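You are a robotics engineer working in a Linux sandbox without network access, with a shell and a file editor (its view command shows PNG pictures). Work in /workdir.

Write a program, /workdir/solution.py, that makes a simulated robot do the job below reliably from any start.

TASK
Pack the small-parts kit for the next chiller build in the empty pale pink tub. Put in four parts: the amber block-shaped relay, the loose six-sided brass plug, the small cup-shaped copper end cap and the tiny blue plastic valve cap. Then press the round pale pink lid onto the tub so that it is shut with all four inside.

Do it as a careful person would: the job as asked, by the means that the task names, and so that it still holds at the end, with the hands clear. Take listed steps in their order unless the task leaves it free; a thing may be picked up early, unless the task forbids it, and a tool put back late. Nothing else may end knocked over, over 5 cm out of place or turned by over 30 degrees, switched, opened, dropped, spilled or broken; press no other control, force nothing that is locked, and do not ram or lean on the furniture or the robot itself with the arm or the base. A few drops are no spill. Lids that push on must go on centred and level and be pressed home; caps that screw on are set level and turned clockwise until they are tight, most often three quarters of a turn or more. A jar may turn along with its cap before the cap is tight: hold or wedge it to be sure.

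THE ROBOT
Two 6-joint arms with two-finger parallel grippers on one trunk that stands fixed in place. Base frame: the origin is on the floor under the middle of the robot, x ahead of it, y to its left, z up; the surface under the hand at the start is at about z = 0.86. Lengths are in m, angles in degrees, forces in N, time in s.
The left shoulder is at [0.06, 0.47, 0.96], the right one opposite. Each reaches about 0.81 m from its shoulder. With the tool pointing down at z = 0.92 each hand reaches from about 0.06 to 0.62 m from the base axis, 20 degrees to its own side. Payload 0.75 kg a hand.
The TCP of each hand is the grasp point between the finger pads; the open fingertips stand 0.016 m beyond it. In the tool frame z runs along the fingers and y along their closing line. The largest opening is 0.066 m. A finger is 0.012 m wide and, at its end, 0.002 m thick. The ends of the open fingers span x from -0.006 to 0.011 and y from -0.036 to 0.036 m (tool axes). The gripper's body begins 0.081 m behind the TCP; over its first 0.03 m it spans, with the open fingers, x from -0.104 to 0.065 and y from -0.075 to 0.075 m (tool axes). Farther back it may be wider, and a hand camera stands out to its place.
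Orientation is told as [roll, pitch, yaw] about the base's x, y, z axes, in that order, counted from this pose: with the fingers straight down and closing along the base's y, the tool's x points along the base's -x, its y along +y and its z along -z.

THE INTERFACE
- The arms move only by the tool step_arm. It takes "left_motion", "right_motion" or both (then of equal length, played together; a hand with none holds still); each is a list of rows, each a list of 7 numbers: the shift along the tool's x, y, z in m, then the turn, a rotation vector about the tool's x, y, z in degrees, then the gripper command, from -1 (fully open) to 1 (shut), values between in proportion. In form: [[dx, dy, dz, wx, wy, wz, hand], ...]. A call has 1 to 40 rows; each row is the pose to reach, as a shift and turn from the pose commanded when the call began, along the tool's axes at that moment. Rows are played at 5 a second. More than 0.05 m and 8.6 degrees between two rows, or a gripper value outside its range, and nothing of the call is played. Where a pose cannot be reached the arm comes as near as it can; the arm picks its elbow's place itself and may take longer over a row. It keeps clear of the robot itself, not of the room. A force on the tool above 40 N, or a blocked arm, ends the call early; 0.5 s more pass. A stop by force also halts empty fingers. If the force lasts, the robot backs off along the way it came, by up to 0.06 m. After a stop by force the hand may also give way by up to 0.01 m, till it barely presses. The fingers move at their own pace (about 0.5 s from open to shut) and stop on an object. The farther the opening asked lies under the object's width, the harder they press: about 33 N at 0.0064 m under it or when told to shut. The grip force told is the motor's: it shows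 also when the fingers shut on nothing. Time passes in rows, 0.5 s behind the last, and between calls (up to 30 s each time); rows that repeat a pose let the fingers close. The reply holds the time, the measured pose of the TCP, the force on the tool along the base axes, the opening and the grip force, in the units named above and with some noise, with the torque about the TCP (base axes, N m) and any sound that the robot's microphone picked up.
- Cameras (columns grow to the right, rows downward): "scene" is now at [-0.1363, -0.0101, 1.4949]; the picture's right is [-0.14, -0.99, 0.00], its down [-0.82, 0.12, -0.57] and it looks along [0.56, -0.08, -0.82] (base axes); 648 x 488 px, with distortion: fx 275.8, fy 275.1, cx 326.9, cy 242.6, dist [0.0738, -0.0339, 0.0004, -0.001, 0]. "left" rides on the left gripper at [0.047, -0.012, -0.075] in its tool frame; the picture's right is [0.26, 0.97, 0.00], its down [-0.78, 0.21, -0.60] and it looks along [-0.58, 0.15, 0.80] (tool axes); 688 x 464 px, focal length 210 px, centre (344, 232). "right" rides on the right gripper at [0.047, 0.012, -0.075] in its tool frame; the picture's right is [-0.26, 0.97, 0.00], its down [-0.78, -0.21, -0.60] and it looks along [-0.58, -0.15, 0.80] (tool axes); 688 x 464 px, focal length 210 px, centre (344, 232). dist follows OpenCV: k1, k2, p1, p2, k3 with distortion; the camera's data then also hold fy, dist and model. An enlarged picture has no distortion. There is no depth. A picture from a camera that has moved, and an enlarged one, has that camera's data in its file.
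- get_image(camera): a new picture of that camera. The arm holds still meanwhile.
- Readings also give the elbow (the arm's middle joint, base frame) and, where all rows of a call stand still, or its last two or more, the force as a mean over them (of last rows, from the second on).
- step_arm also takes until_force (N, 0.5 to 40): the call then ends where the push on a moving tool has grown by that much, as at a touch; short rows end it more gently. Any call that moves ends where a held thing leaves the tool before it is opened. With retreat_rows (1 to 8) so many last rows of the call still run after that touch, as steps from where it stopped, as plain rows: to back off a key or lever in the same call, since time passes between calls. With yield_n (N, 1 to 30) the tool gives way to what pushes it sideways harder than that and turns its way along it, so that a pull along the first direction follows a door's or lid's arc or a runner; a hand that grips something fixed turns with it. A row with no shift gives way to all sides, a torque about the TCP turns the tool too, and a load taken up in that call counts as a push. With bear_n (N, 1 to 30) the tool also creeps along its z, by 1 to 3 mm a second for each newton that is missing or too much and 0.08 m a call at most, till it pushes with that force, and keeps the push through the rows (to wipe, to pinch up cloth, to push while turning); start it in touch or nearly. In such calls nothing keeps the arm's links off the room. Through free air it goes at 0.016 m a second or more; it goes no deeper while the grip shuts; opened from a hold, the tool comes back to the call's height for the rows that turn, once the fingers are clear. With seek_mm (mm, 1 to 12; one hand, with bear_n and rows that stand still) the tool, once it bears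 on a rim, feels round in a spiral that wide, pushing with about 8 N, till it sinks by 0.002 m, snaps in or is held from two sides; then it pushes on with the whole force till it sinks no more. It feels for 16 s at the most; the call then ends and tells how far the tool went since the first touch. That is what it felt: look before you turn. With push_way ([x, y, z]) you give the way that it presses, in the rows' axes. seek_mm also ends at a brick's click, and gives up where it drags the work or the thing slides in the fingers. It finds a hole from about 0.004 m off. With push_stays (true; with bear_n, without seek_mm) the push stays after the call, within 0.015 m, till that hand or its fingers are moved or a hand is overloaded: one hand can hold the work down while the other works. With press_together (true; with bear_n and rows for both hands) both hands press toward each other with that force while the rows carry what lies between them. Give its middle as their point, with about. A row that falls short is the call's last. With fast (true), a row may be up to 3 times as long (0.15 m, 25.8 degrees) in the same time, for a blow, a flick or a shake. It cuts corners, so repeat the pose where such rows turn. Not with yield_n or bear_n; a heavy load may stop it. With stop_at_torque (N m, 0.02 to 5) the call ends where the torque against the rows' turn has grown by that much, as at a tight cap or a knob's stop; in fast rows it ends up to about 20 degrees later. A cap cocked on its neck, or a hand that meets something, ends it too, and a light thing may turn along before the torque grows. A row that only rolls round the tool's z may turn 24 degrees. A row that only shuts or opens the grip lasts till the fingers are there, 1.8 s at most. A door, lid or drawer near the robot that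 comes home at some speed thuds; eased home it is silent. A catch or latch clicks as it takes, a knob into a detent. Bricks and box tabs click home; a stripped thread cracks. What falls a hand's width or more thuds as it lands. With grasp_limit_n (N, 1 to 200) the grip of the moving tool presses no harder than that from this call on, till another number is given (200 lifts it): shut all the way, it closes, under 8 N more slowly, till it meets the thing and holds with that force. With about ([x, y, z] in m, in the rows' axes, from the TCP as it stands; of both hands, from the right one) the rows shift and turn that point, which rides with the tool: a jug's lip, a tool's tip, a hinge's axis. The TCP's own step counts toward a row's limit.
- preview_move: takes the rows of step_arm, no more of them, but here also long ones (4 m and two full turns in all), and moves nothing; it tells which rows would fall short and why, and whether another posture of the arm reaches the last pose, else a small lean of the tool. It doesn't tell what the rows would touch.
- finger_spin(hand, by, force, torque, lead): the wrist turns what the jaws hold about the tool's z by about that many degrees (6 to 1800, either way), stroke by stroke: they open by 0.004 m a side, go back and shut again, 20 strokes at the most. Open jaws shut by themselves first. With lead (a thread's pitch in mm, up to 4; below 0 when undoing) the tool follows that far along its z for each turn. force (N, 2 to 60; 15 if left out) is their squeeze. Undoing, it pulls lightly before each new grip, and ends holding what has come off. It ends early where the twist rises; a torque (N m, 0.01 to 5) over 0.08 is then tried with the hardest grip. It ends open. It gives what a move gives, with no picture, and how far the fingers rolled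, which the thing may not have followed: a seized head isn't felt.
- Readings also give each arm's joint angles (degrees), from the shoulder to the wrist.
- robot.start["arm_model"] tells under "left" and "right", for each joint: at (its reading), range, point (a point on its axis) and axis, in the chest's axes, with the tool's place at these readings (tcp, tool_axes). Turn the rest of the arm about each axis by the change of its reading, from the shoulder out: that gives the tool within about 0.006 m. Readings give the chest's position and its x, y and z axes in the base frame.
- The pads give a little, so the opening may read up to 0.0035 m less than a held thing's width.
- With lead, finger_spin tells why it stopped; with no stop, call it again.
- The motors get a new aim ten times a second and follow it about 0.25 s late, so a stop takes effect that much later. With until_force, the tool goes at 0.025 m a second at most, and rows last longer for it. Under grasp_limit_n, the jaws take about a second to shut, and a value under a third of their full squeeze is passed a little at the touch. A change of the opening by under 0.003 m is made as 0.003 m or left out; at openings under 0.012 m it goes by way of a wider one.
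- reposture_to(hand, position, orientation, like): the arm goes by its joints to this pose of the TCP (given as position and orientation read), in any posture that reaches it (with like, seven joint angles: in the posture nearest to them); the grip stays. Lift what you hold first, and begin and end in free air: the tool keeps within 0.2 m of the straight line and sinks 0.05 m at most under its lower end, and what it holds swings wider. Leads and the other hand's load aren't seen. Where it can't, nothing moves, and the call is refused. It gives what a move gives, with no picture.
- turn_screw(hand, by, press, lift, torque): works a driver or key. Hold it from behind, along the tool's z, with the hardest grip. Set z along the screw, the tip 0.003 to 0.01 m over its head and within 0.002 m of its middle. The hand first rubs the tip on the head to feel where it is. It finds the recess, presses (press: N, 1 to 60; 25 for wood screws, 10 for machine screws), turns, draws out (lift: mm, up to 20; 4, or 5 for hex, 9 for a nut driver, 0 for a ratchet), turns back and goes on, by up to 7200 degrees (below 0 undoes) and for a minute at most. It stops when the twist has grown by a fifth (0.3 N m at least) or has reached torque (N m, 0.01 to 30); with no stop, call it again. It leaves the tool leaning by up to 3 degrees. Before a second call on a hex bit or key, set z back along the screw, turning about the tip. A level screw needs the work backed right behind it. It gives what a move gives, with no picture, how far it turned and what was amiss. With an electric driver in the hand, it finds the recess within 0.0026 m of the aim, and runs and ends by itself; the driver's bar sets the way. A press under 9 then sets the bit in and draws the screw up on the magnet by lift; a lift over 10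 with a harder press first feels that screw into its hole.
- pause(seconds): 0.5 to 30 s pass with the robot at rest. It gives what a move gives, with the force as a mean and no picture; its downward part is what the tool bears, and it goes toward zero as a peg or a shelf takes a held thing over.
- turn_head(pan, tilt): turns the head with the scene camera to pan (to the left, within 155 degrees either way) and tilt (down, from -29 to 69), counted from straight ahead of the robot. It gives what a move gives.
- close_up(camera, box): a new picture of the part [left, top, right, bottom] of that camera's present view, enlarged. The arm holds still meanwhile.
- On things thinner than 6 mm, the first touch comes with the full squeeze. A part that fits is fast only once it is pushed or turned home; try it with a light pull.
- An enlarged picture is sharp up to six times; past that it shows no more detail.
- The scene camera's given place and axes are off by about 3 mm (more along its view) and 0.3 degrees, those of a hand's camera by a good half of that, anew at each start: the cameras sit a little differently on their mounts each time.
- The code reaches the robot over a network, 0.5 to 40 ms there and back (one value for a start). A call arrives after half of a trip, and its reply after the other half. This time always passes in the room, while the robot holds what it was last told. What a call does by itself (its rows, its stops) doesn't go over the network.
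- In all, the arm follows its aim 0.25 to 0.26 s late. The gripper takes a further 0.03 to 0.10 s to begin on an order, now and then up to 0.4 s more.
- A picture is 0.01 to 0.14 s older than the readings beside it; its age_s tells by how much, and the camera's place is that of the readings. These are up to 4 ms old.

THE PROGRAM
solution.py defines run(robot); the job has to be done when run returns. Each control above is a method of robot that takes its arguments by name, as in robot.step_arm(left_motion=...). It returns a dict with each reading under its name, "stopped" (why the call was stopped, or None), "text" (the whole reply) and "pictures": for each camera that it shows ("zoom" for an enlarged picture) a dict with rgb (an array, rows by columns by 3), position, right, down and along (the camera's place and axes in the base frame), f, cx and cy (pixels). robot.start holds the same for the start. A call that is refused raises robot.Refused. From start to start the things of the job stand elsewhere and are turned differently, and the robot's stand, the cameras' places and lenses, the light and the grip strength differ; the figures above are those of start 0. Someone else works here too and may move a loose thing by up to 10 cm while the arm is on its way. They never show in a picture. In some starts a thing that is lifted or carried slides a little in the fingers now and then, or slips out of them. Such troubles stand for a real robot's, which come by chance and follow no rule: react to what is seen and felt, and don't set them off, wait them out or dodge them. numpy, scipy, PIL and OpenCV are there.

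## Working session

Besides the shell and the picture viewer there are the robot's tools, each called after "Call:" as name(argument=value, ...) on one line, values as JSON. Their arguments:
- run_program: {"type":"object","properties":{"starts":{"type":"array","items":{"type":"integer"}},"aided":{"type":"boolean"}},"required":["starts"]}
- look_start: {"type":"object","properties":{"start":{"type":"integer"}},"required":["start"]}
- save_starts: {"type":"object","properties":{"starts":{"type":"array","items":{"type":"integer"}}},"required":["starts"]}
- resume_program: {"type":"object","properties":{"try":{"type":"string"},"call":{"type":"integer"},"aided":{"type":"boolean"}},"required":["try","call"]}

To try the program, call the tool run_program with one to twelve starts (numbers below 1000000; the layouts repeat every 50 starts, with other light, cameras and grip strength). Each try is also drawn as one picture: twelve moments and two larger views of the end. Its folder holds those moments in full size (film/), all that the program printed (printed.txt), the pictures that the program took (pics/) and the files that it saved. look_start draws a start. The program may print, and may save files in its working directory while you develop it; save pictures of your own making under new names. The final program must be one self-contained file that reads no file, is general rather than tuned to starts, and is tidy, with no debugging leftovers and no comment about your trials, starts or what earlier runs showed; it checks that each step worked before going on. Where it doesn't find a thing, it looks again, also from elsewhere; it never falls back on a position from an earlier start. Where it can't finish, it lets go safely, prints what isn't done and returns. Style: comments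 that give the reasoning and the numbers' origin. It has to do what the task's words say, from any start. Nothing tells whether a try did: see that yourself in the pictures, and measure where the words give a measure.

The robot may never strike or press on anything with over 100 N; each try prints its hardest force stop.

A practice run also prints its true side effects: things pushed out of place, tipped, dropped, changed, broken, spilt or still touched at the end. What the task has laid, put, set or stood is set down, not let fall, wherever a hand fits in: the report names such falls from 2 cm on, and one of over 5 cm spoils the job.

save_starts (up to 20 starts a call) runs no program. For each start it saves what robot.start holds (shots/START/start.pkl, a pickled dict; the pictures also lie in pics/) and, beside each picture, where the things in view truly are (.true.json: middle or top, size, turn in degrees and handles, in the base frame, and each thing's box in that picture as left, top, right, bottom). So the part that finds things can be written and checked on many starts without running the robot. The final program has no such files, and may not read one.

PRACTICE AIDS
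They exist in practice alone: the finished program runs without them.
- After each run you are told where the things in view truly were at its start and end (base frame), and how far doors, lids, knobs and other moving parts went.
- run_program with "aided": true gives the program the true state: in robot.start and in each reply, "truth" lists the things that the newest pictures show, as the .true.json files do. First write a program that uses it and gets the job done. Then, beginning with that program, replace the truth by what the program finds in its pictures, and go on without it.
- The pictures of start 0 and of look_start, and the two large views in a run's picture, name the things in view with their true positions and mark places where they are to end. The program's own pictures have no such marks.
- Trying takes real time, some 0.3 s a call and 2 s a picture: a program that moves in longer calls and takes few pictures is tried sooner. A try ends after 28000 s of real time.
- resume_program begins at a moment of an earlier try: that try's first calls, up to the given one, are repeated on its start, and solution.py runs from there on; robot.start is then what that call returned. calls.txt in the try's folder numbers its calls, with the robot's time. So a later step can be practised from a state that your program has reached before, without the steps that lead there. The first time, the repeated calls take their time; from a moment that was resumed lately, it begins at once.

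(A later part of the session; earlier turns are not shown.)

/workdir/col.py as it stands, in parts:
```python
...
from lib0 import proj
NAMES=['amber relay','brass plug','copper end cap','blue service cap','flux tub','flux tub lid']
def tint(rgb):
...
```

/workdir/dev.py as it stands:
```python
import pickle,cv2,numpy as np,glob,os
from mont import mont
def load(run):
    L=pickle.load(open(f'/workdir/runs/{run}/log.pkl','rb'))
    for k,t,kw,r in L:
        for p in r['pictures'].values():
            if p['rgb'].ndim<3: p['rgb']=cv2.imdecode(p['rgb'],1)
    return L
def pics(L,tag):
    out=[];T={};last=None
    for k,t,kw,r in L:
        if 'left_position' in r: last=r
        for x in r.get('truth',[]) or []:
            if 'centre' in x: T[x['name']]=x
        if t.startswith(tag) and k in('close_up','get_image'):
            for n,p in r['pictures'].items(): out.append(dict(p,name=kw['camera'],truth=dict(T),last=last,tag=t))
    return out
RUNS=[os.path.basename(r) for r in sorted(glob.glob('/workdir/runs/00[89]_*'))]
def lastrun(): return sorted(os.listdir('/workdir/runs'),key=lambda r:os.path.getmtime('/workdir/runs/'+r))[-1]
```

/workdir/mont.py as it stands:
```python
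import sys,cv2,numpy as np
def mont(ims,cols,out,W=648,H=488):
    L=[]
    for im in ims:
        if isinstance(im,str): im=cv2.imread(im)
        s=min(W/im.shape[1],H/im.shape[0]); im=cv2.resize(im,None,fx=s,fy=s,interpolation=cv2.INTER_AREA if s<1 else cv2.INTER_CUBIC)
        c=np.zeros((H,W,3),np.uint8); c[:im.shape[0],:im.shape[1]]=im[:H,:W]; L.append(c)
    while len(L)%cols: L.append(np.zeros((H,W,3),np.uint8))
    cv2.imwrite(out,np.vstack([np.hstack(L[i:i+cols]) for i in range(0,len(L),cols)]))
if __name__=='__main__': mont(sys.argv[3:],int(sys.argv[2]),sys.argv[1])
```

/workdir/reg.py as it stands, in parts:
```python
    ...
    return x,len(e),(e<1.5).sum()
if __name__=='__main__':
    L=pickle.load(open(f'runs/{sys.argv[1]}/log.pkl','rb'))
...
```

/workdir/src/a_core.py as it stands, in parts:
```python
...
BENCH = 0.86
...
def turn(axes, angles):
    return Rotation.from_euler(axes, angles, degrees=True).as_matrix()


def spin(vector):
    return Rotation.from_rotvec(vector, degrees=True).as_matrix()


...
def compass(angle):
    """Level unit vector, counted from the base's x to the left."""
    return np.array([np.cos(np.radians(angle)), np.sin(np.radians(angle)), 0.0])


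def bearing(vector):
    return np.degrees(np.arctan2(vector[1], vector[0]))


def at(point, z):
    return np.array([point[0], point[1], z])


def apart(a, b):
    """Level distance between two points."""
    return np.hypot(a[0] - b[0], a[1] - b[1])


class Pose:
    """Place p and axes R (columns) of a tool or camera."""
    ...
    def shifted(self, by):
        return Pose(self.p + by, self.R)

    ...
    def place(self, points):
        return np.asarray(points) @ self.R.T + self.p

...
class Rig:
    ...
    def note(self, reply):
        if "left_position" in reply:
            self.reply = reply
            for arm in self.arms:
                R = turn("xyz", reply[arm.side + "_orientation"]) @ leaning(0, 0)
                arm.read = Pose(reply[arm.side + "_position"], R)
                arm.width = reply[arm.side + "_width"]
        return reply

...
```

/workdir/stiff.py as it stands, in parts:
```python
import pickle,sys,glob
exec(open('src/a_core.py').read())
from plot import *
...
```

View /workdir/v/a.png

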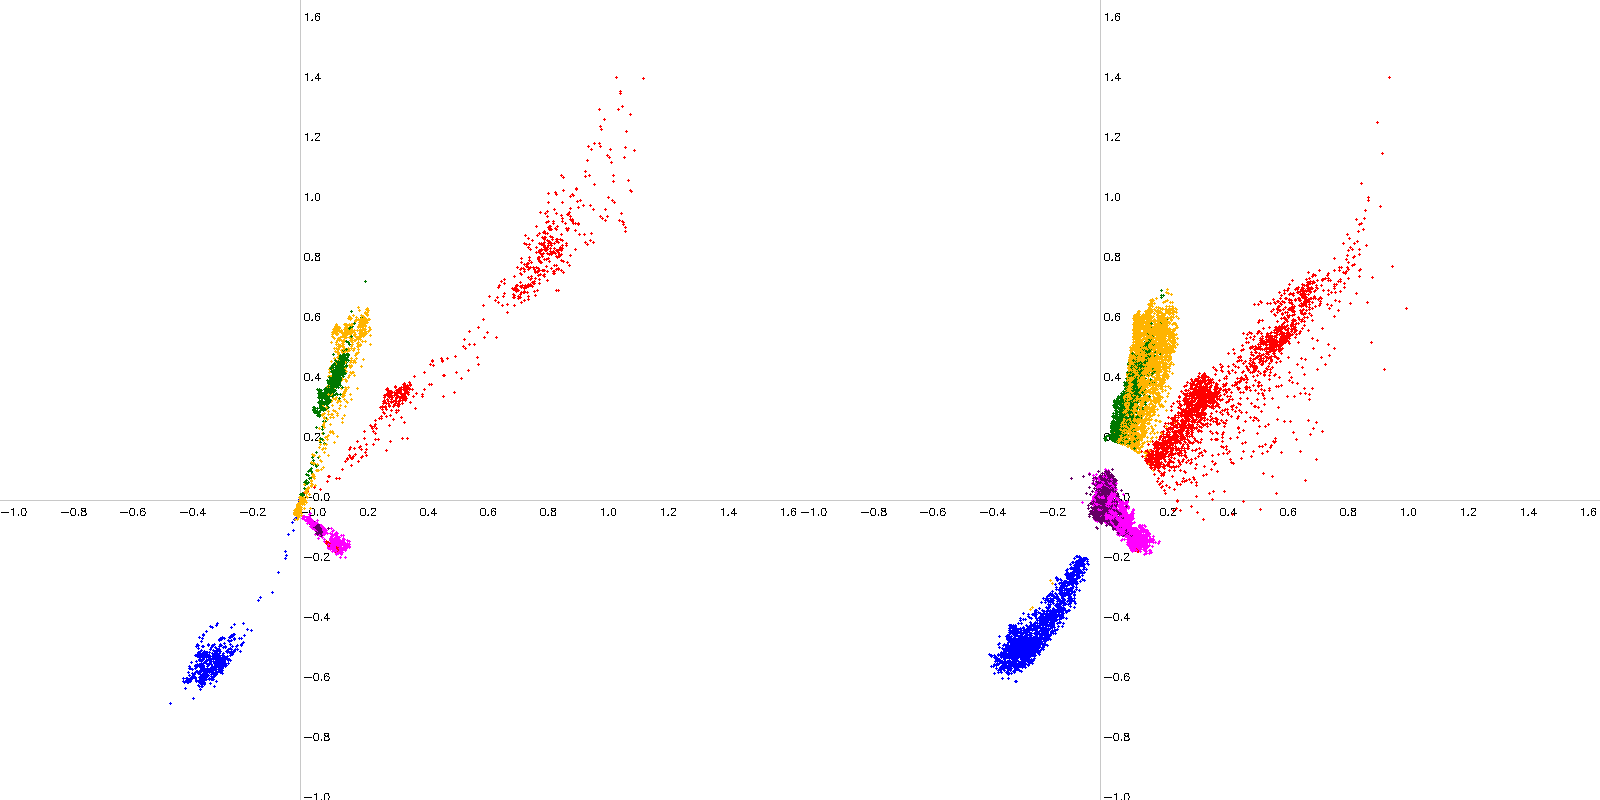

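```bash
cd /workdir && cat > src/b_see.py <<'EOF'


def ring(radius, z, count=32):
    return np.array([at(radius * compass(a), z) for a in np.arange(count) * 360 / count])


def oblong(x, y, z):
    return np.array([[x, y, z], [-x, y, z], [-x, -y, z], [x, -y, z]])


class Thing:
    def __init__(self, name, colour, *layers, rests=((0, 0),)):
        self.name, self.colour, self.rests = name, colour, rests
        self.shape = np.vstack(layers)
        self.pose = None

    def resting(self, x, y, yaw=0.0, rest=(0, 0), on=BENCH):
        R = turn("xyz", [*rest, yaw])
        return Pose([x, y, on - min((self.shape @ R[2]).min(), 0)], R)

    @property
    def points(self):
        return self.pose.place(self.shape)

    @property
    def middle(self):
        return (self.points.min(0) + self.points.max(0)) / 2

    @property
    def top(self):
        return self.points[:, 2].max()


TUB_RADIUS, TUB_HEIGHT, LID_RADIUS, LID_HEIGHT = 0.0515, 0.094, 0.056, 0.012
RIM = BENCH + TUB_HEIGHT


def things_of_the_job():
    ways = ((0, 0), (90, 0), (180, 0))
    return (
        Thing("tub", "pink", ring(TUB_RADIUS, 0, 72), ring(TUB_RADIUS, TUB_HEIGHT, 72)),
        Thing("lid", "pink", ring(LID_RADIUS, 0, 72), ring(LID_RADIUS, LID_HEIGHT, 72)),
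        Thing("relay", "yellow", oblong(0.0162, 0.0132, 0.004), oblong(0.016, 0.013, 0.041),
              oblong(0.0135, 0.0105, 0.045), rests=ways + ((0, 90),)),
        Thing("brass plug", "yellow", ring(0.0128, 0.001), ring(0.0128, 0.007), ring(0.0087, 0.0215), rests=ways),
        Thing("copper end cap", "orange", ring(0.0113, 0.001), ring(0.0115, 0.022), rests=ways[:2]),
        Thing("blue valve cap", "blue", ring(0.0102, 0.001), ring(0.0102, 0.009), ring(0.0085, 0.0195), rests=ways))


class Picture:
    AROUND = ring(1, 0, 48)[:, :2]

    def __init__(self, shot):
        self.rgb, self.f = shot["rgb"], shot["f"]
        self.centre = np.array([shot["cx"], shot["cy"]]) - 0.5
        self.eye = Pose(shot["position"], np.column_stack([shot["right"], shot["down"], shot["along"]]))
        red, green, blue = cv2.split(np.log(cv2.GaussianBlur(self.rgb.astype(np.float32), (0, 0), 1.0) + 8))
        a, b = red - green, green - blue
        pale = (green > np.percentile(green, 80) - 0.5) & (abs(a) < 0.25) & (abs(b) < 0.25)
        bench = pale & (abs(a - b - np.percentile((a - b)[pale], 25)) < 0.04)
        a, b, light = (c - np.median(c[bench]) for c in (a, b, green))
        hue, depth = np.degrees(np.arctan2(b, a)) % 360, np.hypot(a, b)
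        self.dark = (light < -0.9) & (depth < 0.3)
        self.bare = (abs(light) < 0.5) & (abs(a - b) < 0.05) & (depth < 0.1)
        self.masks = {"yellow": (depth > 0.2) & (hue > 60) & (hue < 100) & (light > -1.2),
                      "orange": (depth > 0.22) & (hue > 15) & (hue < 60),
                      "blue": (depth > 0.28) & (hue > 215) & (hue < 262),
                      "pink": (a - b > 0.065) & (hue > 265) & (depth < 0.35) & (light > -1.2)}

    def pixels(self, points, eye=None):
        local = (eye or self.eye).local(points)
        return self.centre + self.f * local[..., :2] / np.maximum(local[..., 2:], 1e-3)

    def spot(self, pixel, z):
        ray = self.eye.R @ np.append((pixel - self.centre) / self.f, 1)
        return self.eye.p + ray * (z - self.eye.p[2]) / min(ray[2], -1e-3)

    def pixel_size(self, point):
        return max(self.eye.local(point)[2], 0.02) / self.f

    def blobs(self, colour):
        mask = cv2.morphologyEx(self.masks[colour].astype(np.uint8), cv2.MORPH_OPEN, np.ones((3, 3)))
        outlines = cv2.findContours(mask, cv2.RETR_EXTERNAL, cv2.CHAIN_APPROX_NONE)[0]
        return [outline[:, 0] for outline in outlines if cv2.contourArea(outline) > 25]

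    def tangents(self, outline):
        hidden = np.pad(self.dark[1:-1, 1:-1], 1, constant_values=True).astype(np.uint8)
        touch = outline[(outline @ self.AROUND.T).argmax(0)]
        free = cv2.dilate(hidden, np.ones((7, 7)))[touch[:, 1], touch[:, 0]] == 0
        return (touch * self.AROUND).sum(1) + 0.4, free

    def spans(self, points):
        return (self.pixels(points) @ self.AROUND.T).max(0)

    def find(self, thing, on=BENCH):
        height = np.ptp(thing.shape[:, 2])
        hits = []
        for outline in self.blobs(thing.colour):
            guess = self.spot((outline.min(0) + outline.max(0)) / 2, on + height / 2)
            if not (0.1 < guess[0] < 0.85 and abs(guess[1]) < 0.55):
                continue
            reach, free = self.tangents(outline)
            size = self.pixel_size(guess)
            ratio = reach.mean() / self.spans(thing.resting(*guess[:2], on=on).place(thing.shape)).mean()
            if not 0.65 < ratio < 1.3:
                continue
            for rest in thing.rests:
                def gaps(v):
                    gap = (self.spans(thing.resting(*v, rest, on).place(thing.shape)) - reach) * size * 1000
                    return np.where(free, gap, np.minimum(gap, 0))
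                turns = (0, 60, 120) if rest != (0, 0) or thing.name == "relay" else (0,)
                for yaw in turns:
                    fit = least_squares(gaps, [*guess[:2], yaw], loss="cauchy", x_scale=[0.001, 0.001, 3], max_nfev=25)
                    hits.append((np.abs(fit.fun).mean() / max(free.mean(), 0.01) + 0.15 * (rest != (0, 0)), free.mean(), rest, thing.resting(*fit.x, rest, on)))
        return sorted(hits, key=lambda hit: hit[0])
EOF
cat > t_find.py <<'EOF'
import sys,time
exec(open('src/a_core.py').read()+open('src/b_see.py').read())
from dev import *
np.set_printoptions(precision=1,suppress=True,linewidth=200)
TN={'tub':'flux tub','lid':'flux tub lid','relay':'amber relay','brass plug':'brass plug','copper end cap':'copper end cap','blue valve cap':'blue service cap'}
if __name__=='__main__':
  for run in RUNS:
    L=load(run); P=pics(L,'tile'); TT=pics(L,'')[-1]['truth']; TT.update(P[-1]['truth']); print(run); t0=time.time()
    Q=[Picture(p) for p in P]
    for th in things_of_the_job():
        good=[];bad=[]
        for q in Q:
            seen=[]
            for e,fr,rest,pose in q.find(th):
                th.pose=pose; m=th.middle
                if any(apart(m,s)<.02 for s in seen): continue
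                seen.append(m)
                t=TT.get(TN[th.name])
                if t is not None and apart(m,t['centre'])<.02: good.append('%.2f/%.1f %s%s%s'%(e,fr,(m-t['centre'])[:2]*1000,'' if rest==(0,0) else rest,' y%.0f'%((bearing(pose.R[:,0])-t['yaw']+90)%180-90) if th.name=='relay' else ''))
                elif e<1.5: bad.append('%.2f/%.1f %s'%(e,fr,np.round(m[:2]*100)))
        print('   %-8s'%th.name[:8],' | '.join(good),'   BAD:' if bad else '',' | '.join(bad))
    print('   time %.1f'%(time.time()-t0))
EOF
python3 t_find.py
```

```text
008_start12
   tub      1.02/0.4 [ 4.7 -8. ] | 0.96/1.0 [ 4.5 -7.2]  
   lid      0.60/0.8 [ 0.5 -7.8] | 0.44/0.7 [ 1.4 -7.8]  
   relay    0.22/0.6 [ 2.3 -6.4] y1    BAD: 0.65/0.2 [56. 40.] | 0.94/0.2 [54. 39.]
   brass pl 0.35/1.0 [ 0.6 -6.1] | 0.34/1.0 [ 0.5 -6.1] | 0.37/0.7 [ 0.  -6.1] | 0.32/0.7 [ 0.3 -5.9]    BAD: 0.91/0.6 [ 60. -14.] | 0.88/0.6 [ 60. -14.] | 0.64/0.3 [54.  9.]
   copper e 0.27/1.0 [ 1.1 -5.4] | 0.27/1.0 [ 1.  -5.4]  
   blue val 0.29/1.0 [ 0.3 -6. ]    BAD: 0.15/0.0 [ 17. -33.] | 0.69/0.2 [17. 33.]
   time 0.9
008_start9
   tub      0.91/0.5 [ 7.5 -7.6] | 0.92/1.0 [ 7.9 -7.6]  
   lid      0.15/0.5 [ 4.6 -7.6] | 0.29/1.0 [ 5.  -7.7]  
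   relay    0.41/0.6 [ 3.9 -6.4] y0  
   brass pl 0.23/1.0 [ 2.8 -6.8] | 0.23/1.0 [ 2.5 -6.7]    BAD: 0.50/0.0 [46.  4.] | 0.85/0.9 [ 65. -19.]
   copper e 0.21/1.0 [ 4.7 -7.3] | 0.26/0.6 [ 4.8 -7.4]  
   blue val 0.29/1.0 [ 4.8 -7.7] | 0.18/0.4 [ 4.2 -7.5]  
   time 0.7
009_start1
   tub      1.09/1.0 [1.5 2. ] | 1.23/0.5 [2.1 1.1]  
   lid      0.15/0.5 [-0.7  2.8] | 0.25/1.0 [-1.   2.8]  
   relay    0.36/0.5 [-1.7  3. ] y1  
   brass pl 0.41/1.0 [-1.8  0.6]    BAD: 0.96/0.8 [ 64. -13.] | 1.46/0.8 [ 69. -24.] | 1.02/0.8 [ 64. -13.]
   copper e 0.18/1.0 [-1.2  1.2]  
   blue val 0.44/1.0 [-1.   1.6]  
   time 0.5
009_start11
   tub      1.24/0.5 [ 4.6 -0.3] | 1.21/0.6 [ 3.6 -0.5] | 1.02/0.4 [2.4 0.7]  
   lid      0.13/0.8 [ 1.4 -0.6] | 0.11/0.7 [ 1.2 -0.6]  
   relay    0.47/0.2 [1.7 0.3] y0 | 0.37/0.6 [ 0.9 -0.2] y-0    BAD: 1.47/0.3 [54. 39.]
   brass pl 0.35/1.0 [-0.4 -0.9]    BAD: 0.99/0.8 [ 59. -13.] | 1.02/0.8 [ 59. -13.]
   copper e 0.27/1.0 [ 1.  -0.4]  
   blue val 0.39/1.0 [ 0.8 -0.7]    BAD: 0.80/0.2 [17. 34.]
   time 0.8
009_start2
   tub      0.92/0.4 [3.1 0. ] | 0.90/0.8 [2.6 0.4] | 0.35/0.3 [ 0.4 -0.6] | 0.73/0.4 [1.7 0.7]  
   lid      0.23/0.8 [-2.   1.4] | 0.14/0.7 [-2.1  1.4]  
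   relay    0.65/0.3 [0.8 0.9] y1 | 0.41/0.7 [0.  0.7] y2  
   brass pl 0.37/1.0 [-0.3  0.8] | 0.41/1.0 [-0.2  0.7] | 0.32/0.5 [-0.8  0.5]    BAD: 0.91/0.8 [ 59. -18.]
   copper e 0.29/1.0 [0.2 1.1]  
   blue val 0.31/1.0 [-1.4  1.4]    BAD: 0.63/0.5 [ 17. -34.] | 0.63/0.2 [17. 32.]
   time 0.7
009_start24
   tub      1.27/0.9 [0.3 0.2]  
   lid      0.29/0.8 [-2.1  1.4] | 0.12/0.4 [-2.2  1.1] | 0.25/0.7 [-2.9  1.5]  
   relay    0.60/0.5 [-3.6 -0.4] y3 | 0.46/0.5 [-3.7 -0.4] y2  
   brass pl 0.43/0.9 [-2.2 -2.8]    BAD: 0.92/0.7 [ 59. -13.] | 0.94/0.7 [ 59. -13.]
   copper e 0.30/1.0 [-0.7 -0.3]    BAD: 1.30/0.4 [73. 17.]
   blue val 0.31/1.0 [-1.6  1.5]    BAD: 0.63/0.2 [17. 34.]
   time 0.7
009_start31
   tub      1.26/0.5 [ 3.2 -0.6] | 0.92/0.5 [ 2.8 -0.5] | 0.91/1.0 [ 2.1 -0.8]  
   lid      0.15/0.5 [-0.5 -0.7] | 0.12/1.0 [-0.7 -0.7]  
   relay    0.30/0.5 [-0.8 -0.8] y-2  
   brass pl 0.44/1.0 [-2.2 -1.7]    BAD: 0.97/0.8 [ 64. -18.] | 1.40/0.5 [ 70. -10.]
   copper e 0.45/1.0 [-0.8 -1.1] | 0.37/1.0 [-1. -1.]  
   blue val 0.40/1.0 [-0.7 -0.6] | 0.20/0.3 [-0.3 -1.2] | 0.09/0.5 [-1.1 -0.5]  
   time 0.7
009_start39
   tub      0.99/0.9 [ 5.9 -2.3] | 1.05/0.6 [ 5. -2.]  
   lid      0.37/0.8 [ 2.9 -2.3] | 0.22/0.7 [ 3.4 -2.2]  
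   relay    0.40/0.7 [ 4.5 -1.4] y2 | 0.37/0.7 [ 4.3 -1.4] y1    BAD: 1.13/0.4 [54. 39.]
   brass pl 0.30/1.0 [ 2.5 -1.6]    BAD: 1.05/0.8 [ 60. -13.] | 1.01/0.8 [ 60. -13.]
   copper e 0.23/1.0 [ 2.8 -1.5]  
   blue val 0.29/1.0 [ 2.1 -2.2] | 0.31/1.0 [ 2.  -2.2]    BAD: 0.76/0.5 [ 17. -32.] | 0.86/0.2 [17. 34.]
   time 0.7
009_start6
   tub      0.98/0.5 [3.5 1.9] | 0.92/0.4 [1.2 1.1] | 1.15/0.6 [2.  2.6]  
   lid      0.19/0.8 [-0.1  2.6] | 0.15/0.7 [-0.4  2.6]  
   relay    0.33/0.5 [-1.5  2.8] y-3  
   brass pl 0.39/1.0 [-1.5  1.4] | 0.40/1.0 [-1.6  1.6]    BAD: 0.90/0.6 [ 59. -18.]
   copper e 0.28/1.0 [0.6 1.3] | 0.34/0.4 [0.9 0.6](90, 0)  
   blue val 0.23/1.0 [0.2 1.4]    BAD: 0.50/0.2 [17. 32.]
   time 0.7
009_start7
   tub      0.95/0.5 [ 8.7 -1.4] | 1.09/0.7 [ 8.3 -1.4]  
   lid      0.10/0.5 [ 4.4 -0.9] | 0.34/1.0 [ 4.6 -1.1]  
   relay    0.65/0.8 [ 7.8 -0.3] y2  
   brass pl 0.37/0.4 [5.7 0. ] | 0.38/1.0 [ 5.3 -0.1] | 0.13/0.4 [ 4.7 -0.4]    BAD: 0.90/1.0 [ 65. -18.] | 0.36/0.4 [ 65. -18.]
   copper e   
   blue val 0.22/1.0 [ 4.5 -0.9]  
   time 0.6
```

```bash
cd /workdir && cat > t_cal.py <<'EOF'
from t_find import *
np.set_printoptions(precision=2,suppress=True,linewidth=200)
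def shapes(name,v):
    v=np.array(v)/1000
    if name=='tub': return np.vstack([ring(v[0],0,72),ring(v[1],v[2],72)])
    if name=='lid': return np.vstack([ring(v[0],0,72),ring(v[1],.012,72)])
    if name=='relay': return np.vstack([oblong(v[0],v[1],.005),oblong(v[2],v[3],.040),oblong(v[2]-v[4],v[3]-v[4],.045)])
    return np.vstack([ring(v[0],.001),ring(v[0],v[2]),ring(v[1],v[3])])
V0={'tub':[51,51,94],'lid':[56,56],'relay':[16,13,16,13,2.5],'brass plug':[12.8,8.7,7,21.5],'copper end cap':[11.3,11.5,10,22],'blue valve cap':[10.2,8.5,9,19.5]}
D={n:[] for n in V0}
for run in RUNS:
    L=load(run); P=pics(L,'tile'); TT=pics(L,'')[-1]['truth']; TT.update(P[-1]['truth'])
    for q in [Picture(p) for p in P]:
        for th in things_of_the_job():
            t=TT.get(TN[th.name])
            for e,fr,rest,pose in q.find(th):
                if rest==(0,0) and t and apart(pose.p,t['centre'])<.02 and fr>(.45 if th.name=='relay' else .75):
                    c=q.pixels(pose.p+[0,0,th.shape[:,2].max()/2])
                    o=min(q.blobs(th.colour),key=lambda o:np.linalg.norm((o.min(0)+o.max(0))/2-c))
                    D[th.name].append((q,pose,*q.tangents(o))); break
for n,d in D.items():
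    k=len(V0[n])
    def f(x):
        S=shapes(n,x[:k]); return np.concatenate([((q.spans(pose.shifted([*x[k+2*i:k+2*i+2]/1000,0]).place(S))-r)*q.pixel_size(pose.p)*1000)[fr] for i,(q,pose,r,fr) in enumerate(d)]+[.05*(x[:k]-V0[n])])
    s=least_squares(f,np.r_[V0[n],np.zeros(2*len(d))],loss='cauchy',f_scale=.5,max_nfev=30)
    print(n,len(d),s.x[:k],'shift',s.x[k:].reshape(-1,2).mean(0),'res %.2f'%abs(s.fun).mean())
EOF
python3 t_cal.py
```

```text
tub 6 [47.87 53.02 94.87] shift [-4.15  0.21] res 0.33
lid 10 [55.88 56.24] shift [-0.25  0.12] res 0.24
relay 12 [15.52 13.76 15.94 12.84  3.15] shift [1.05 0.09] res 0.36
brass plug 14 [13.16  8.58  6.1  20.41] shift [0.8  0.23] res 0.28
copper end cap 11 [10.32 11.84 10.   22.73] shift [-1.15 -0.24] res 0.18
blue valve cap 11 [10.27  8.6   8.9  18.07] shift [ 0.49 -0.12] res 0.22
```

```bash
cd /workdir && cat > t_cal.py <<'EOF'
from t_find import *
import copy
np.set_printoptions(precision=2,suppress=True,linewidth=200)
def shapes(name,v):
    v=np.array(v)/1000
    if name=='tub': return np.vstack([ring(v[0],0,72),ring(v[1],v[2],72)])
    if name=='lid': return np.vstack([ring(v[0],0,72),ring(v[1],.012,72)])
    if name=='relay': return np.vstack([oblong(v[0],v[1],.005),oblong(v[2],v[3],.040),oblong(v[2]-v[4],v[3]-v[4],.045)])
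    return np.vstack([ring(v[0],.001),ring(v[0],v[2]),ring(v[1],v[3])])
V0={'tub':[51,51,94],'lid':[56,56],'relay':[16,13,16,13,2.5],'brass plug':[12.8,8.7,7,21.5],'copper end cap':[11.3,11.5,10,22],'blue valve cap':[10.2,8.5,9,19.5]}
D=[]
for i,run in enumerate(RUNS):
    L=load(run); P=pics(L,'tile'); TT=pics(L,'')[-1]['truth']; TT.update(P[-1]['truth'])
    for q in [Picture(p) for p in P]:
        for th in things_of_the_job():
            t=TT.get(TN[th.name])
            for e,fr,rest,pose in q.find(th):
                if rest==(0,0) and t and apart(pose.p,t['centre'])<.02 and fr>(.45 if th.name=='relay' else .6):
                    c=q.pixels(pose.p+[0,0,th.shape[:,2].max()/2])
                    o=min(q.blobs(th.colour),key=lambda o:np.linalg.norm((o.min(0)+o.max(0))/2-c))
                    D.append((i,th.name,q,q.eye,Pose(at(t['centre'],BENCH),turn('z',t['yaw'])),*q.tangents(o))); break
x0=np.concatenate(list(V0.values())); K=len(x0); ix=dict(zip(V0,np.split(np.arange(K),np.cumsum([len(v) for v in V0.values()])[:-1])))
def f(x):
    S={n:shapes(n,x[ix[n]]) for n in V0}; E=x[K:].reshape(-1,6); out=[]
    for i,n,q,eye,pose,r,fr in D:
        q.eye=Pose(eye.p+E[i,:3]/1000,spin(E[i,3:]/10)@eye.R)
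        out.append(((q.spans(pose.place(S[n]))-r)*q.pixel_size(pose.p)*1000)[fr])
    return np.concatenate(out+[.05*(x[:K]-x0),.2*x[K:]])
s=least_squares(f,np.r_[x0,np.zeros(6*len(RUNS))],loss='soft_l1',f_scale=.5,max_nfev=25)
for n in V0: print(n,s.x[ix[n]])
print(s.x[K:].reshape(-1,6),abs(s.fun).mean())
EOF
python3 t_cal.py
```

```text
tub [48.3  53.15 94.49]
lid [56.04 56.21]
relay [14.76 13.05 15.79 13.36  2.06]
brass plug [12.93  8.54  7.6  20.86]
copper end cap [10.55 11.84 10.   22.33]
blue valve cap [ 9.97  8.57 11.94 18.87]
[[ 2.88  3.21 -2.48  1.55  0.85  1.68]
 [-3.24  6.6  -1.24  1.58 -0.31 -1.3 ]
 [-1.42 -1.35  3.3   0.31  0.08 -0.9 ]
 [-1.64  0.43 -0.54  0.8  -0.79 -0.9 ]
 [-0.56  0.04 -0.47 -2.05 -0.9   1.43]
 [-3.07  1.26  4.94 -0.43 -0.65 -0.56]
 [ 0.84 -0.73  2.67  1.73  0.89 -0.2 ]
 [ 1.11  2.46  2.03  0.16  2.87 -0.74]
 [-2.97  0.17  0.54 -0.42 -1.7  -1.5 ]
 [-2.01  1.83 -0.36 -1.53  1.57  0.4 ]] 0.234530852050301
```

```bash
cd /workdir && python3 - <<'EOF'
s=open('src/b_see.py').read()
s=s.replace("TUB_RADIUS, TUB_HEIGHT, LID_RADIUS, LID_HEIGHT = 0.0515,","TUB_RADIUS, TUB_HEIGHT, LID_RADIUS, LID_HEIGHT = 0.053,")
s=s.replace('ring(TUB_RADIUS, 0, 72), ring(TUB_RADIUS, TUB_HEIGHT, 72)','ring(0.048, 0, 72), ring(TUB_RADIUS, TUB_HEIGHT, 72)')
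s=s.replace("""oblong(0.0162, 0.0132, 0.004), oblong(0.016, 0.013, 0.041),
              oblong(0.0135, 0.0105, 0.045)""","""oblong(0.015, 0.013, 0.005), oblong(0.0158, 0.0133, 0.040),
              oblong(0.0137, 0.0112, 0.045)""")
s=s.replace("ring(0.0128, 0.001), ring(0.0128, 0.007), ring(0.0087, 0.0215)","ring(0.0129, 0.001), ring(0.0129, 0.0075), ring(0.0086, 0.021)")
s=s.replace("ring(0.0113, 0.001), ring(0.0115, 0.022)","ring(0.0106, 0.001), ring(0.0118, 0.022)")
s=s.replace("ring(0.0102, 0.001), ring(0.0102, 0.009), ring(0.0085, 0.0195)","ring(0.010, 0.001), ring(0.010, 0.011), ring(0.0086, 0.019)")
s=s.replace("        self.dark = (light","        self.light = light\n        self.dark = (light")
s+='''

class BenchMap:
    CELL, CORNER, SHAPE = 0.0006, np.array([0.15, -0.45, BENCH]), (1000, 1500)

    def __init__(self, pictures):
        cells = np.dstack([*np.indices(self.SHAPE), np.zeros(self.SHAPE)]).astype(np.float32)
        self.points = self.CORNER + self.CELL * cells
        layers = [self.specks(picture, picture.eye, self.points) for picture in pictures]
        self.known = sum(known for _, known in layers)
        self.marks = sum(marks for marks, _ in layers) / np.maximum(self.known, 1)

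    @staticmethod
    def specks(picture, eye, points):
        u, v = cv2.split(picture.pixels(points, eye).astype(np.float32))
        light = cv2.remap(picture.light, u, v, cv2.INTER_LINEAR)
        bare = cv2.remap(picture.bare.astype(np.float32), u, v, cv2.INTER_LINEAR)
        known = cv2.erode((cv2.blur(bare, (5, 5)) > 0.6).astype(np.uint8), np.ones((11, 11))).astype(np.float32)
        fine, broad = (cv2.GaussianBlur(light * known, (0, 0), s) / (cv2.GaussianBlur(known, (0, 0), s) + 1e-6)
                       for s in (1.7, 5))
        return np.clip(fine - broad, -0.03, 0.03) * known, known

    def place(self, picture):
        start, half = picture.eye, 25
        middle = ((start.p + 0.08 * start.R[:, 2] - self.CORNER) / self.CELL).astype(int)
        window = tuple(slice(max(c - 400, 0), max(c + 400, 200)) for c in middle[:2])
        points, marks = self.points[window], self.marks[window]

        def eye(v):
            return Pose(start.p + v[:3] / 1000, spin(v[3:]) @ start.R)

        v = np.zeros(6)
        for search in (55, 14, 6):
            seen, known = self.specks(picture, eye(v), points)
            known *= (self.known[window] > 0) & (np.linalg.norm(points - start.p, axis=2) < 0.32)
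            share, edge = cv2.blur(known, (2 * half, 2 * half)), half + search
            pixels, spots = [], []
            for i in range(edge, known.shape[0] - edge, half):
                for j in range(edge, known.shape[1] - edge, half):
                    if share[i, j] > 0.75:
                        match = cv2.matchTemplate(marks[i - edge:i + edge, j - edge:j + edge],
                                                  seen[i - half:i + half, j - half:j + half], cv2.TM_CCOEFF_NORMED)
                        _, score, _, (dj, di) = cv2.minMaxLoc(match)
                        if score > 0.45:
                            pixels.append(picture.pixels(points[i, j], eye(v)))
                            spots.append(points[i + di - search, j + dj - search])
            if len(spots) < 10:
                return None

            def misses(w):
                return np.r_[(picture.pixels(np.array(spots), eye(w)) - pixels).ravel(), w / 15]

            for scale in (10, 4, 1) if search > 20 else (1,):
                fit = least_squares(misses, v, loss="cauchy", f_scale=scale)
                v = fit.x
        agree = np.linalg.norm(fit.fun[:-6].reshape(-1, 2), axis=1) < 1.5
        self.dev = (v, len(agree), agree.sum(), np.sqrt(np.diag(np.linalg.inv(fit.jac.T @ fit.jac))))
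        return eye(v)
'''
open('src/b_see.py','w').write(s)
EOF
cat > t_reg.py <<'EOF'
from t_find import *
for run in (sys.argv[1:] or RUNS):
    L=load(run); P=pics(L,'tile'); Q=[Picture(p) for p in P]; t0=time.time(); M=BenchMap(Q); print(run,'%.1f'%(time.time()-t0))
    ths=things_of_the_job()
    for th in ths:
        h=sorted([h for q in Q for h in q.find(th) if h[1]>.45 and h[0]<.7],key=lambda h:h[0]+1-h[1]); th.pose=h[0][3] if h else None
    for p in pics(L,'hand'):
        q=Picture(p); t0=time.time(); e=M.place(q); dt=time.time()-t0
        if e is None: print('   none'); continue
        v,n,k,sd=M.dev; q.eye=e; o=[]
        for th in ths:
            if th.pose is None: continue
            h=[h for h in q.find(th) if h[1]>.4 and apart(h[3].p,th.pose.p)<.02 and np.linalg.norm(h[3].p-e.p)<.3]
            if h: o.append('%s %.2f/%.1f%s%s'%(th.name[:3],h[0][0],h[0][1],(h[0][3].p-th.pose.p)[:2]*1000,'' if h[0][2]==(0,0) else '*'))
        print('   %s z%.2f'%(p['name'][0],e.p[2]),v,'%d/%d sd %.1f'%(k,n,sd[:3].max()),*o)
EOF
python3 t_reg.py
```

```text
008_start12 0.7
   l z1.09 [ -6.8 -11.3  -0.   -0.5  -4.    0.8] 112/136 sd 1.0 rel 1.00/1.0[-0.4 -0.1] bra 0.47/1.0[0.2 0.2] blu 0.63/1.0[ 0.2 -0.1]
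   l z1.00 [ -6.2 -10.9  -0.3  -0.4  -3.5  -0.1] 77/101 sd 0.4 rel 0.64/0.7[-1.8  0.7] bra 0.33/1.0[0.1 0.2] blu 0.37/1.0[0.1 0.3]
   l z1.10 [-3.9 -8.3  0.8 -1.5 -3.2  0.3] 83/92 sd 1.9 bra 0.81/1.0[0.3 0.5] cop 0.45/1.0[1.2 0. ] blu 0.77/1.0[ 0.4 -0.4]
   l z1.01 [ -6.3 -11.7  -0.9  -1.2  -3.8  -0.4] 114/128 sd 0.4 bra 0.43/0.5[0.5 0.7] cop 0.53/1.0[ 1.  -0.7] blu 0.62/1.0[ 0.1 -0.1]
   none
   r z1.08 [  6.2 -14.5   7.4   1.    5.2  -1.8] 83/94 sd 1.4 bra 1.14/1.0[0.8 0.2] cop 0.66/1.0[ 0.4 -0.2] blu 0.63/1.0[0.4 0.3]
   r z0.99 [  5.5 -13.3   6.3   1.    5.2  -2.9] 67/80 sd 0.6 bra 0.59/1.0[-0.1  0.1] cop 0.22/0.6[-0.1  0. ] blu 0.48/1.0[0.1 0.3]
   r z1.02 [  9.3 -15.7   2.9   2.8   5.1  -2.1] 30/42 sd 2.0
   r z0.93 [ 10.4 -14.4   3.2   2.4   5.   -2.9] 28/40 sd 0.7 rel 0.53/0.6[-0.8  0.3]
   r z1.09 [  8.6 -12.3   8.2   1.5   5.1  -1.6] 29/36 sd 3.0 rel 1.78/0.8[-16.4  -9.3]*
008_start9 0.6
   l z1.05 [ 1.4 -0.6 -3.4 -0.3 -3.3 -3.5] 25/36 sd 2.0
   l z0.96 [ 2.6 -4.5 -0.2  0.5 -2.4 -3.5] 39/55 sd 0.8 bra 0.38/1.0[0.2 0.8]
   l z1.07 [ 0.9 -6.6  0.2 -0.9 -2.7 -3.1] 93/101 sd 1.0 rel 0.69/0.9[-0.7  0.3] cop 1.19/1.0[ 1.4 -1.9]
   l z0.98 [ 1.2 -7.7  0.2 -0.7 -2.6 -3.2] 84/105 sd 0.4 tub 6.09/0.7[-0.2 -0.2] rel 0.92/0.6[-1.1  0.3] cop 0.19/1.0[-0.3 -0.2]
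   none
   r z1.10 [  2.9 -11.8   3.4   2.5   3.   -2. ] 106/132 sd 1.1 lid 0.38/1.0[-0.3  0.3] blu 0.88/1.0[0.8 0.1]
   r z1.01 [  2.1 -11.1   2.7   2.3   2.7  -3. ] 84/100 sd 0.3 tub 0.92/0.9[0.9 0.9] lid 0.73/1.0[-0.3  0.2]
   r z1.05 [  4.2 -12.3   4.3   1.7   3.9  -1.5] 47/50 sd 2.0 rel 1.67/0.6[ 0.6 -0.1] bra 0.73/1.0[-10.5  -7.3]*
   r z0.96 [  4.9 -12.9   2.7   1.9   3.7  -2.4] 64/75 sd 0.5 rel 0.53/0.7[-0.4 -0.3] bra 0.81/1.0[-0.4 -0.6]
   r z1.07 [ 0.6 -7.7  3.9  1.8  2.5 -1.7] 20/31 sd 4.4 tub 0.89/0.7[-1.7  2.5] rel 0.46/0.7[-0.1 -0.2]
009_start1 0.5
   l z1.09 [-1.9  3.4 -1.8 -0.9 -0.8 -3.8] 43/49 sd 2.6 bra 0.72/1.0[0.3 0.3] cop 0.31/1.0[ 0.9 -0. ]
   l z1.00 [-2.4  1.9 -1.9 -0.8 -0.9 -3.7] 80/89 sd 0.4 bra 0.46/1.0[0.2 0.1] cop 0.51/1.0[-0.6  0.3]
   l z1.09 [-4.2  2.7 -2.1 -0.5 -1.2 -3.7] 90/110 sd 1.4 cop 0.50/1.0[ 0.6 -0.1] blu 0.69/0.6[4.4 8.5]*
   l z1.00 [-3.9  2.8 -2.3 -0.8 -1.2 -3.5] 67/106 sd 0.4 tub 0.75/0.6[ 1.1 -0.1] cop 0.62/1.0[ 0.8 -0.1]
   l z1.05 [-4.9  0.6 -0.8  1.3 -2.6 -2.8] 23/28 sd 2.3 tub 0.30/0.5[-0.3 -1. ] rel 6.47/0.9[  9.8 -16. ]*
   r z1.07 [-0.6  5.3 -2.3 -0.1 -1.1  0.2] 128/134 sd 0.8 blu 0.72/1.0[0.3 0.2]
   r z0.98 [-0.4  5.1 -1.5 -0.1 -1.   0.4] 111/121 sd 0.3 bra 1.28/1.0[ -3.6 -11.9]* cop 0.57/0.8[-9.6 -9.8]* blu 0.43/0.7[-0.1 -0.7]
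   r z1.04 [ 3.3  4.6  1.9 -0.3  0.1  0.6] 16/21 sd 6.5
   none
   none
009_start11 0.6
   l z1.09 [-7.6 -6.2 -1.3 -5.   0.5  8.2] 72/88 sd 1.6 bra 0.69/1.0[ 0.5 -0.1] cop 0.70/1.0[ 0.3 -0.4]
   l z1.01 [-7.1 -8.2 -1.1 -4.4  0.3  9.3] 53/73 sd 0.4 tub 0.28/0.4[-1.1  0. ] bra 0.69/1.0[ 0.7 -0.2] cop 0.74/1.0[-0.  -0.7]
   l z1.09 [-10.3  -7.   -1.3  -4.8   1.1   8.3] 74/88 sd 1.7 bra 0.68/1.0[ 0.8 -0.2] cop 0.55/1.0[ 0.7 -0.2]
   l z1.01 [-9.4 -8.7 -0.5 -4.2  1.   9.3] 63/77 sd 0.6 tub 0.42/0.9[-0.3 -0.2] bra 1.42/0.9[0.3 0. ] cop 0.69/1.0[ 1.  -0.6]
   l z1.09 [-7.7 -4.9 -0.1 -5.1  1.4  7.5] 68/86 sd 1.3 tub 0.18/1.0[-0.2 -0.2] rel 1.95/0.8[ 1.1 -1.6]*
   r z1.09 [ 5.2  0.9 -1.5 -3.1 -2.  -1.2] 116/126 sd 1.6 blu 0.80/1.0[0.6 0.1]
   r z1.00 [ 4.4  0.2 -1.9 -3.3 -2.2 -0.3] 116/125 sd 0.4 tub 0.88/0.7[0.4 1. ] cop 0.53/0.8[-0.7 -0.4] blu 0.49/1.0[0.2 0.1]
   r z1.07 [ 3.2  2.9 -3.1 -3.2 -0.9 -1.2] 58/76 sd 1.1 tub 0.89/0.9[-0.4  0.3] rel 0.67/1.0[0.4 0.6]
   none
009_start2 0.6
   l z1.09 [-2.3 -6.8 -2.8  2.7 -4.2 -1.1] 117/141 sd 1.0 bra 0.33/1.0[ 0.3 -0.2]
   l z1.00 [-3.3 -3.5 -2.9  2.3 -4.  -2.2] 111/151 sd 0.3 bra 0.34/1.0[0.2 0.1]
   l z1.08 [-5.3 -5.7 -3.8  0.5 -4.5 -0.5] 86/95 sd 1.3 tub 12.23/0.9[0.  0.5] rel 1.02/0.7[2.4 0. ]* cop 0.72/1.0[ 0.6 -0.4] blu 0.75/1.0[ 0.1 -1. ]
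   l z1.06 [ -3.4 -12.    0.2   2.4  -3.4  -0.6] 21/27 sd 2.5 tub 12.44/0.5[ 1.9 -1.8] blu 0.33/0.6[ 0.2 -0.3]
   r z1.10 [-0.6 -4.4  3.8  0.1  1.7 -2.8] 83/107 sd 1.7 blu 0.47/1.0[0.1 0.2]
   r z1.01 [ 1.  -2.4  4.7 -0.1  2.2 -3.1] 53/88 sd 0.5 tub 0.53/0.9[ 0.4 -0.8] lid 9.02/0.8[-1.2  0.7] blu 0.24/1.0[0.1 0.1]
   r z1.07 [ 1.  -3.8  3.2  0.6  2.8 -2.3] 116/122 sd 0.7 rel 2.54/1.0[6.2 4.7]* bra 1.09/1.0[ 1.2 -0.1]
   r z0.97 [ 0.6 -3.4  3.1  0.6  2.8 -2.7] 131/148 sd 0.3 rel 2.29/1.0[3.4 4.2]* bra 1.08/1.0[ 0.3 -0.5]
   r z1.10 [ 1.6 -2.6  4.7 -0.3  2.  -2.8] 52/64 sd 1.3 tub 0.37/0.9[0.9 0. ] lid 0.34/0.8[ 0.3 -0.4] rel 5.64/1.0[-9.5  7.3]* cop 0.54/1.0[-0.5  0.8]
009_start24 0.6
   l z1.09 [-1.6 -3.7 -2.9 -0.2 -0.7 -1. ] 99/109 sd 1.4 bra 1.02/1.0[ 0.4 -0.2]
   l z1.00 [-0.6 -4.  -2.2 -0.2 -0.6 -1. ] 101/127 sd 0.3 rel 0.47/0.6[-1.7  0.8] bra 0.64/1.0[0.1 0. ] cop 0.67/0.5[-2.1 13.1]*
   l z1.08 [-1.5 -1.8 -2.1 -0.5 -0.5 -0.9] 172/190 sd 0.7 rel 0.85/0.5[2.1 0.8]* cop 0.94/1.0[ 0.1 -0.2]
   l z0.99 [-1.5 -2.7 -1.7 -0.5 -0.6 -1. ] 145/162 sd 0.3 lid 0.39/1.0[ 0.2 -0.7] cop 0.83/1.0[ 0.9 -1.2] blu 0.44/0.9[-1.9  8.3]*
   none
   r z1.10 [-5.9 -1.6  2.9  3.5  1.1 -3.3] 62/77 sd 1.6 lid 0.43/0.9[ 0.3 -0.5] blu 0.50/1.0[ 0.4 -0.4]
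   r z1.01 [-5.8  0.9  3.1  3.2  1.  -3.9] 71/92 sd 0.4 lid 0.67/0.8[ 0.4 -0.1] blu 0.51/1.0[ 0.2 -0.1]
   none
   r z1.05 [-7.  -4.6  3.3  4.2  2.  -2.4] 27/29 sd 2.3 tub 5.09/0.6[-1.1  0. ] rel 1.30/0.6[ 0.2 -2.6]
009_start31 0.6
   l z1.09 [-3.   4.6 -0.7  1.9 -0.9 -4.7] 95/139 sd 0.9 bra 0.66/1.0[0.1 0.1] cop 0.29/1.0[ 0.4 -0.4]
   l z1.00 [-1.5  4.6  0.3  1.9 -0.8 -5.3] 90/132 sd 0.3 bra 0.44/1.0[-0.1  0.2] cop 1.31/0.8[0.5 0.4]
   l z1.08 [ 0.4  5.  -0.7  2.3 -1.8 -4.7] 99/119 sd 1.2 tub 6.06/0.8[ 0.4 -0.1] bra 1.03/1.0[ 0.5 -0.4] cop 0.74/1.0[ 1.4 -0.5]
   none
   r z1.10 [ 3.7 -0.1  3.8 -0.9  1.6 -3.6] 75/98 sd 1.9 tub 0.36/0.5[ 0.5 -0.9] lid 0.49/1.0[-0.3  0.5] blu 0.34/1.0[0.5 0.1]
   r z1.00 [-1.2 -3.9  0.8  0.4  0.4 -3.8] 53/85 sd 0.5 lid 1.01/0.9[-0.9  1. ] blu 0.46/1.0[-0.1  0. ]
   none
   none
   r z1.08 [ 0.  -1.2  2.8 -0.2  1.5 -3.5] 47/56 sd 1.7 tub 0.19/1.0[ 0.9 -0.1] cop 0.54/1.0[0.9 0.2]
009_start39 0.5
   l z1.09 [ 0.2 -0.8 -1.4 -0.2 -1.3  2.6] 66/113 sd 2.0 rel 0.51/1.0[0.3 0.4] bra 0.72/1.0[ 0.9 -0.1]
   l z1.00 [ 2.3 -2.4 -1.  -0.  -0.8  2.2] 52/108 sd 0.5 rel 0.65/0.8[-0.8  0.7] bra 0.69/1.0[1.3 0. ]
   l z1.10 [ 0.2 -3.6  0.2  0.4 -1.3  2.5] 54/63 sd 1.8 bra 1.29/1.0[-9.   3.6]* cop 0.45/1.0[ 0.5 -0.2]
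   l z1.01 [ 1.1 -3.4 -0.3  0.2 -1.2  2.2] 59/75 sd 0.7 bra 0.23/1.0[ 0.9 -0.3] cop 0.71/1.0[ 1.1 -0.3]
   l z1.08 [-0.5 -4.7  1.4 -0.5 -0.4  2.5] 38/39 sd 2.2 tub 9.54/0.8[-0.3 -0.3]
   r z1.09 [ 4.  -6.3 -0.4 -2.7  0.8 -3.7] 45/63 sd 2.7 tub 0.90/0.8[0.6 1.4] blu 0.48/1.0[-0.1 -0.5]
   r z1.01 [ 7.  -5.6  0.4 -2.9  1.3 -4.2] 46/57 sd 0.6 tub 0.67/0.7[0.3 0.3] lid 3.65/0.9[ 0.3 -0.9] blu 0.32/1.0[0.1 0.2]
   none
   none
   r z1.10 [ 7.2 -3.6  1.4 -2.6  1.9 -3.5] 40/49 sd 1.7 tub 0.56/0.9[-0.2  0. ] lid 0.32/1.0[-0.2 -0.7]
009_start6 0.6
   l z1.08 [-2.1  3.2 -0.4 -3.4  2.  -0.1] 79/90 sd 1.4 tub 9.50/1.0[0.3 0.4] bra 0.63/1.0[0.7 0.2]
   l z0.99 [-2.6  3.1  0.1 -3.4  1.9  1.2] 85/98 sd 0.3 rel 0.33/0.6[-4.7  4.4] bra 0.38/1.0[-0.2  0.1]
   l z1.09 [-5.5  2.3 -1.9 -3.4  2.6  0.4] 57/60 sd 2.3 cop 0.54/1.0[ 0.3 -0.2] blu 0.35/0.5[ 0.1 -1.2]
   l z1.01 [-5.1  1.4 -1.6 -3.   2.4  1.6] 77/81 sd 0.5 cop 0.64/1.0[ 0.6 -0.7]
   none
   r z1.09 [ 0.3  3.  -0.9  0.7 -1.4  2.3] 92/101 sd 1.6 cop 1.02/1.0[-0.2  0.1] blu 0.39/1.0[0.2 0. ]
   r z1.01 [-0.6  3.5 -1.3  0.6 -1.5  2.8] 74/86 sd 0.6 cop 0.52/1.0[ -7.  -10.7]* blu 0.42/1.0[-0.   0.1]
   r z1.04 [-3.8  8.2  1.  -2.  -2.1  1.6] 19/22 sd 3.2
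   r z0.95 [-2.8  5.8 -0.2 -1.6 -2.2  2.3] 40/52 sd 0.7 rel 0.58/0.6[ 0.  -0.5]
   r z1.09 [-0.3  3.  -2.4 -0.1 -1.5  2. ] 34/39 sd 2.6 tub 0.44/0.9[ 0.7 -0.7] lid 0.26/0.5[-0.5 -0.2]
009_start7 0.6
   l z1.10 [ 6.8  1.   4.5 -2.   1.9  2.2] 87/107 sd 1.7 bra 0.97/1.0[ 1.  -0.1]
   l z1.01 [ 4.6 -0.3  3.4 -2.   1.3  2.7] 104/118 sd 0.4 bra 0.65/1.0[0.7 0. ]
   l z1.04 [ 2.   1.3  3.3 -2.6  1.6  1.9] 54/67 sd 1.6 rel 0.59/0.4[-2.3  1.3]
   none
   r z1.09 [ 0.5 -1.5  0.8  0.4 -0.  -2. ] 77/109 sd 1.5 blu 0.43/1.0[ 0.3 -0.1]
   r z1.01 [ 1.4 -1.1  0.7  0.3 -0.  -2.2] 71/93 sd 0.5 tub 2.66/0.4[0.7 0.7] blu 0.21/1.0[ 0.2 -0.2]
   none
   r z0.91 [ 4.7 -1.3 -0.7  1.   1.3 -1.1] 21/38 sd 0.8
   r z1.09 [ 2.6 -0.9  0.1  0.3  0.5 -1.8] 41/47 sd 1.9 tub 0.40/1.0[ 1.3 -0.6]
```

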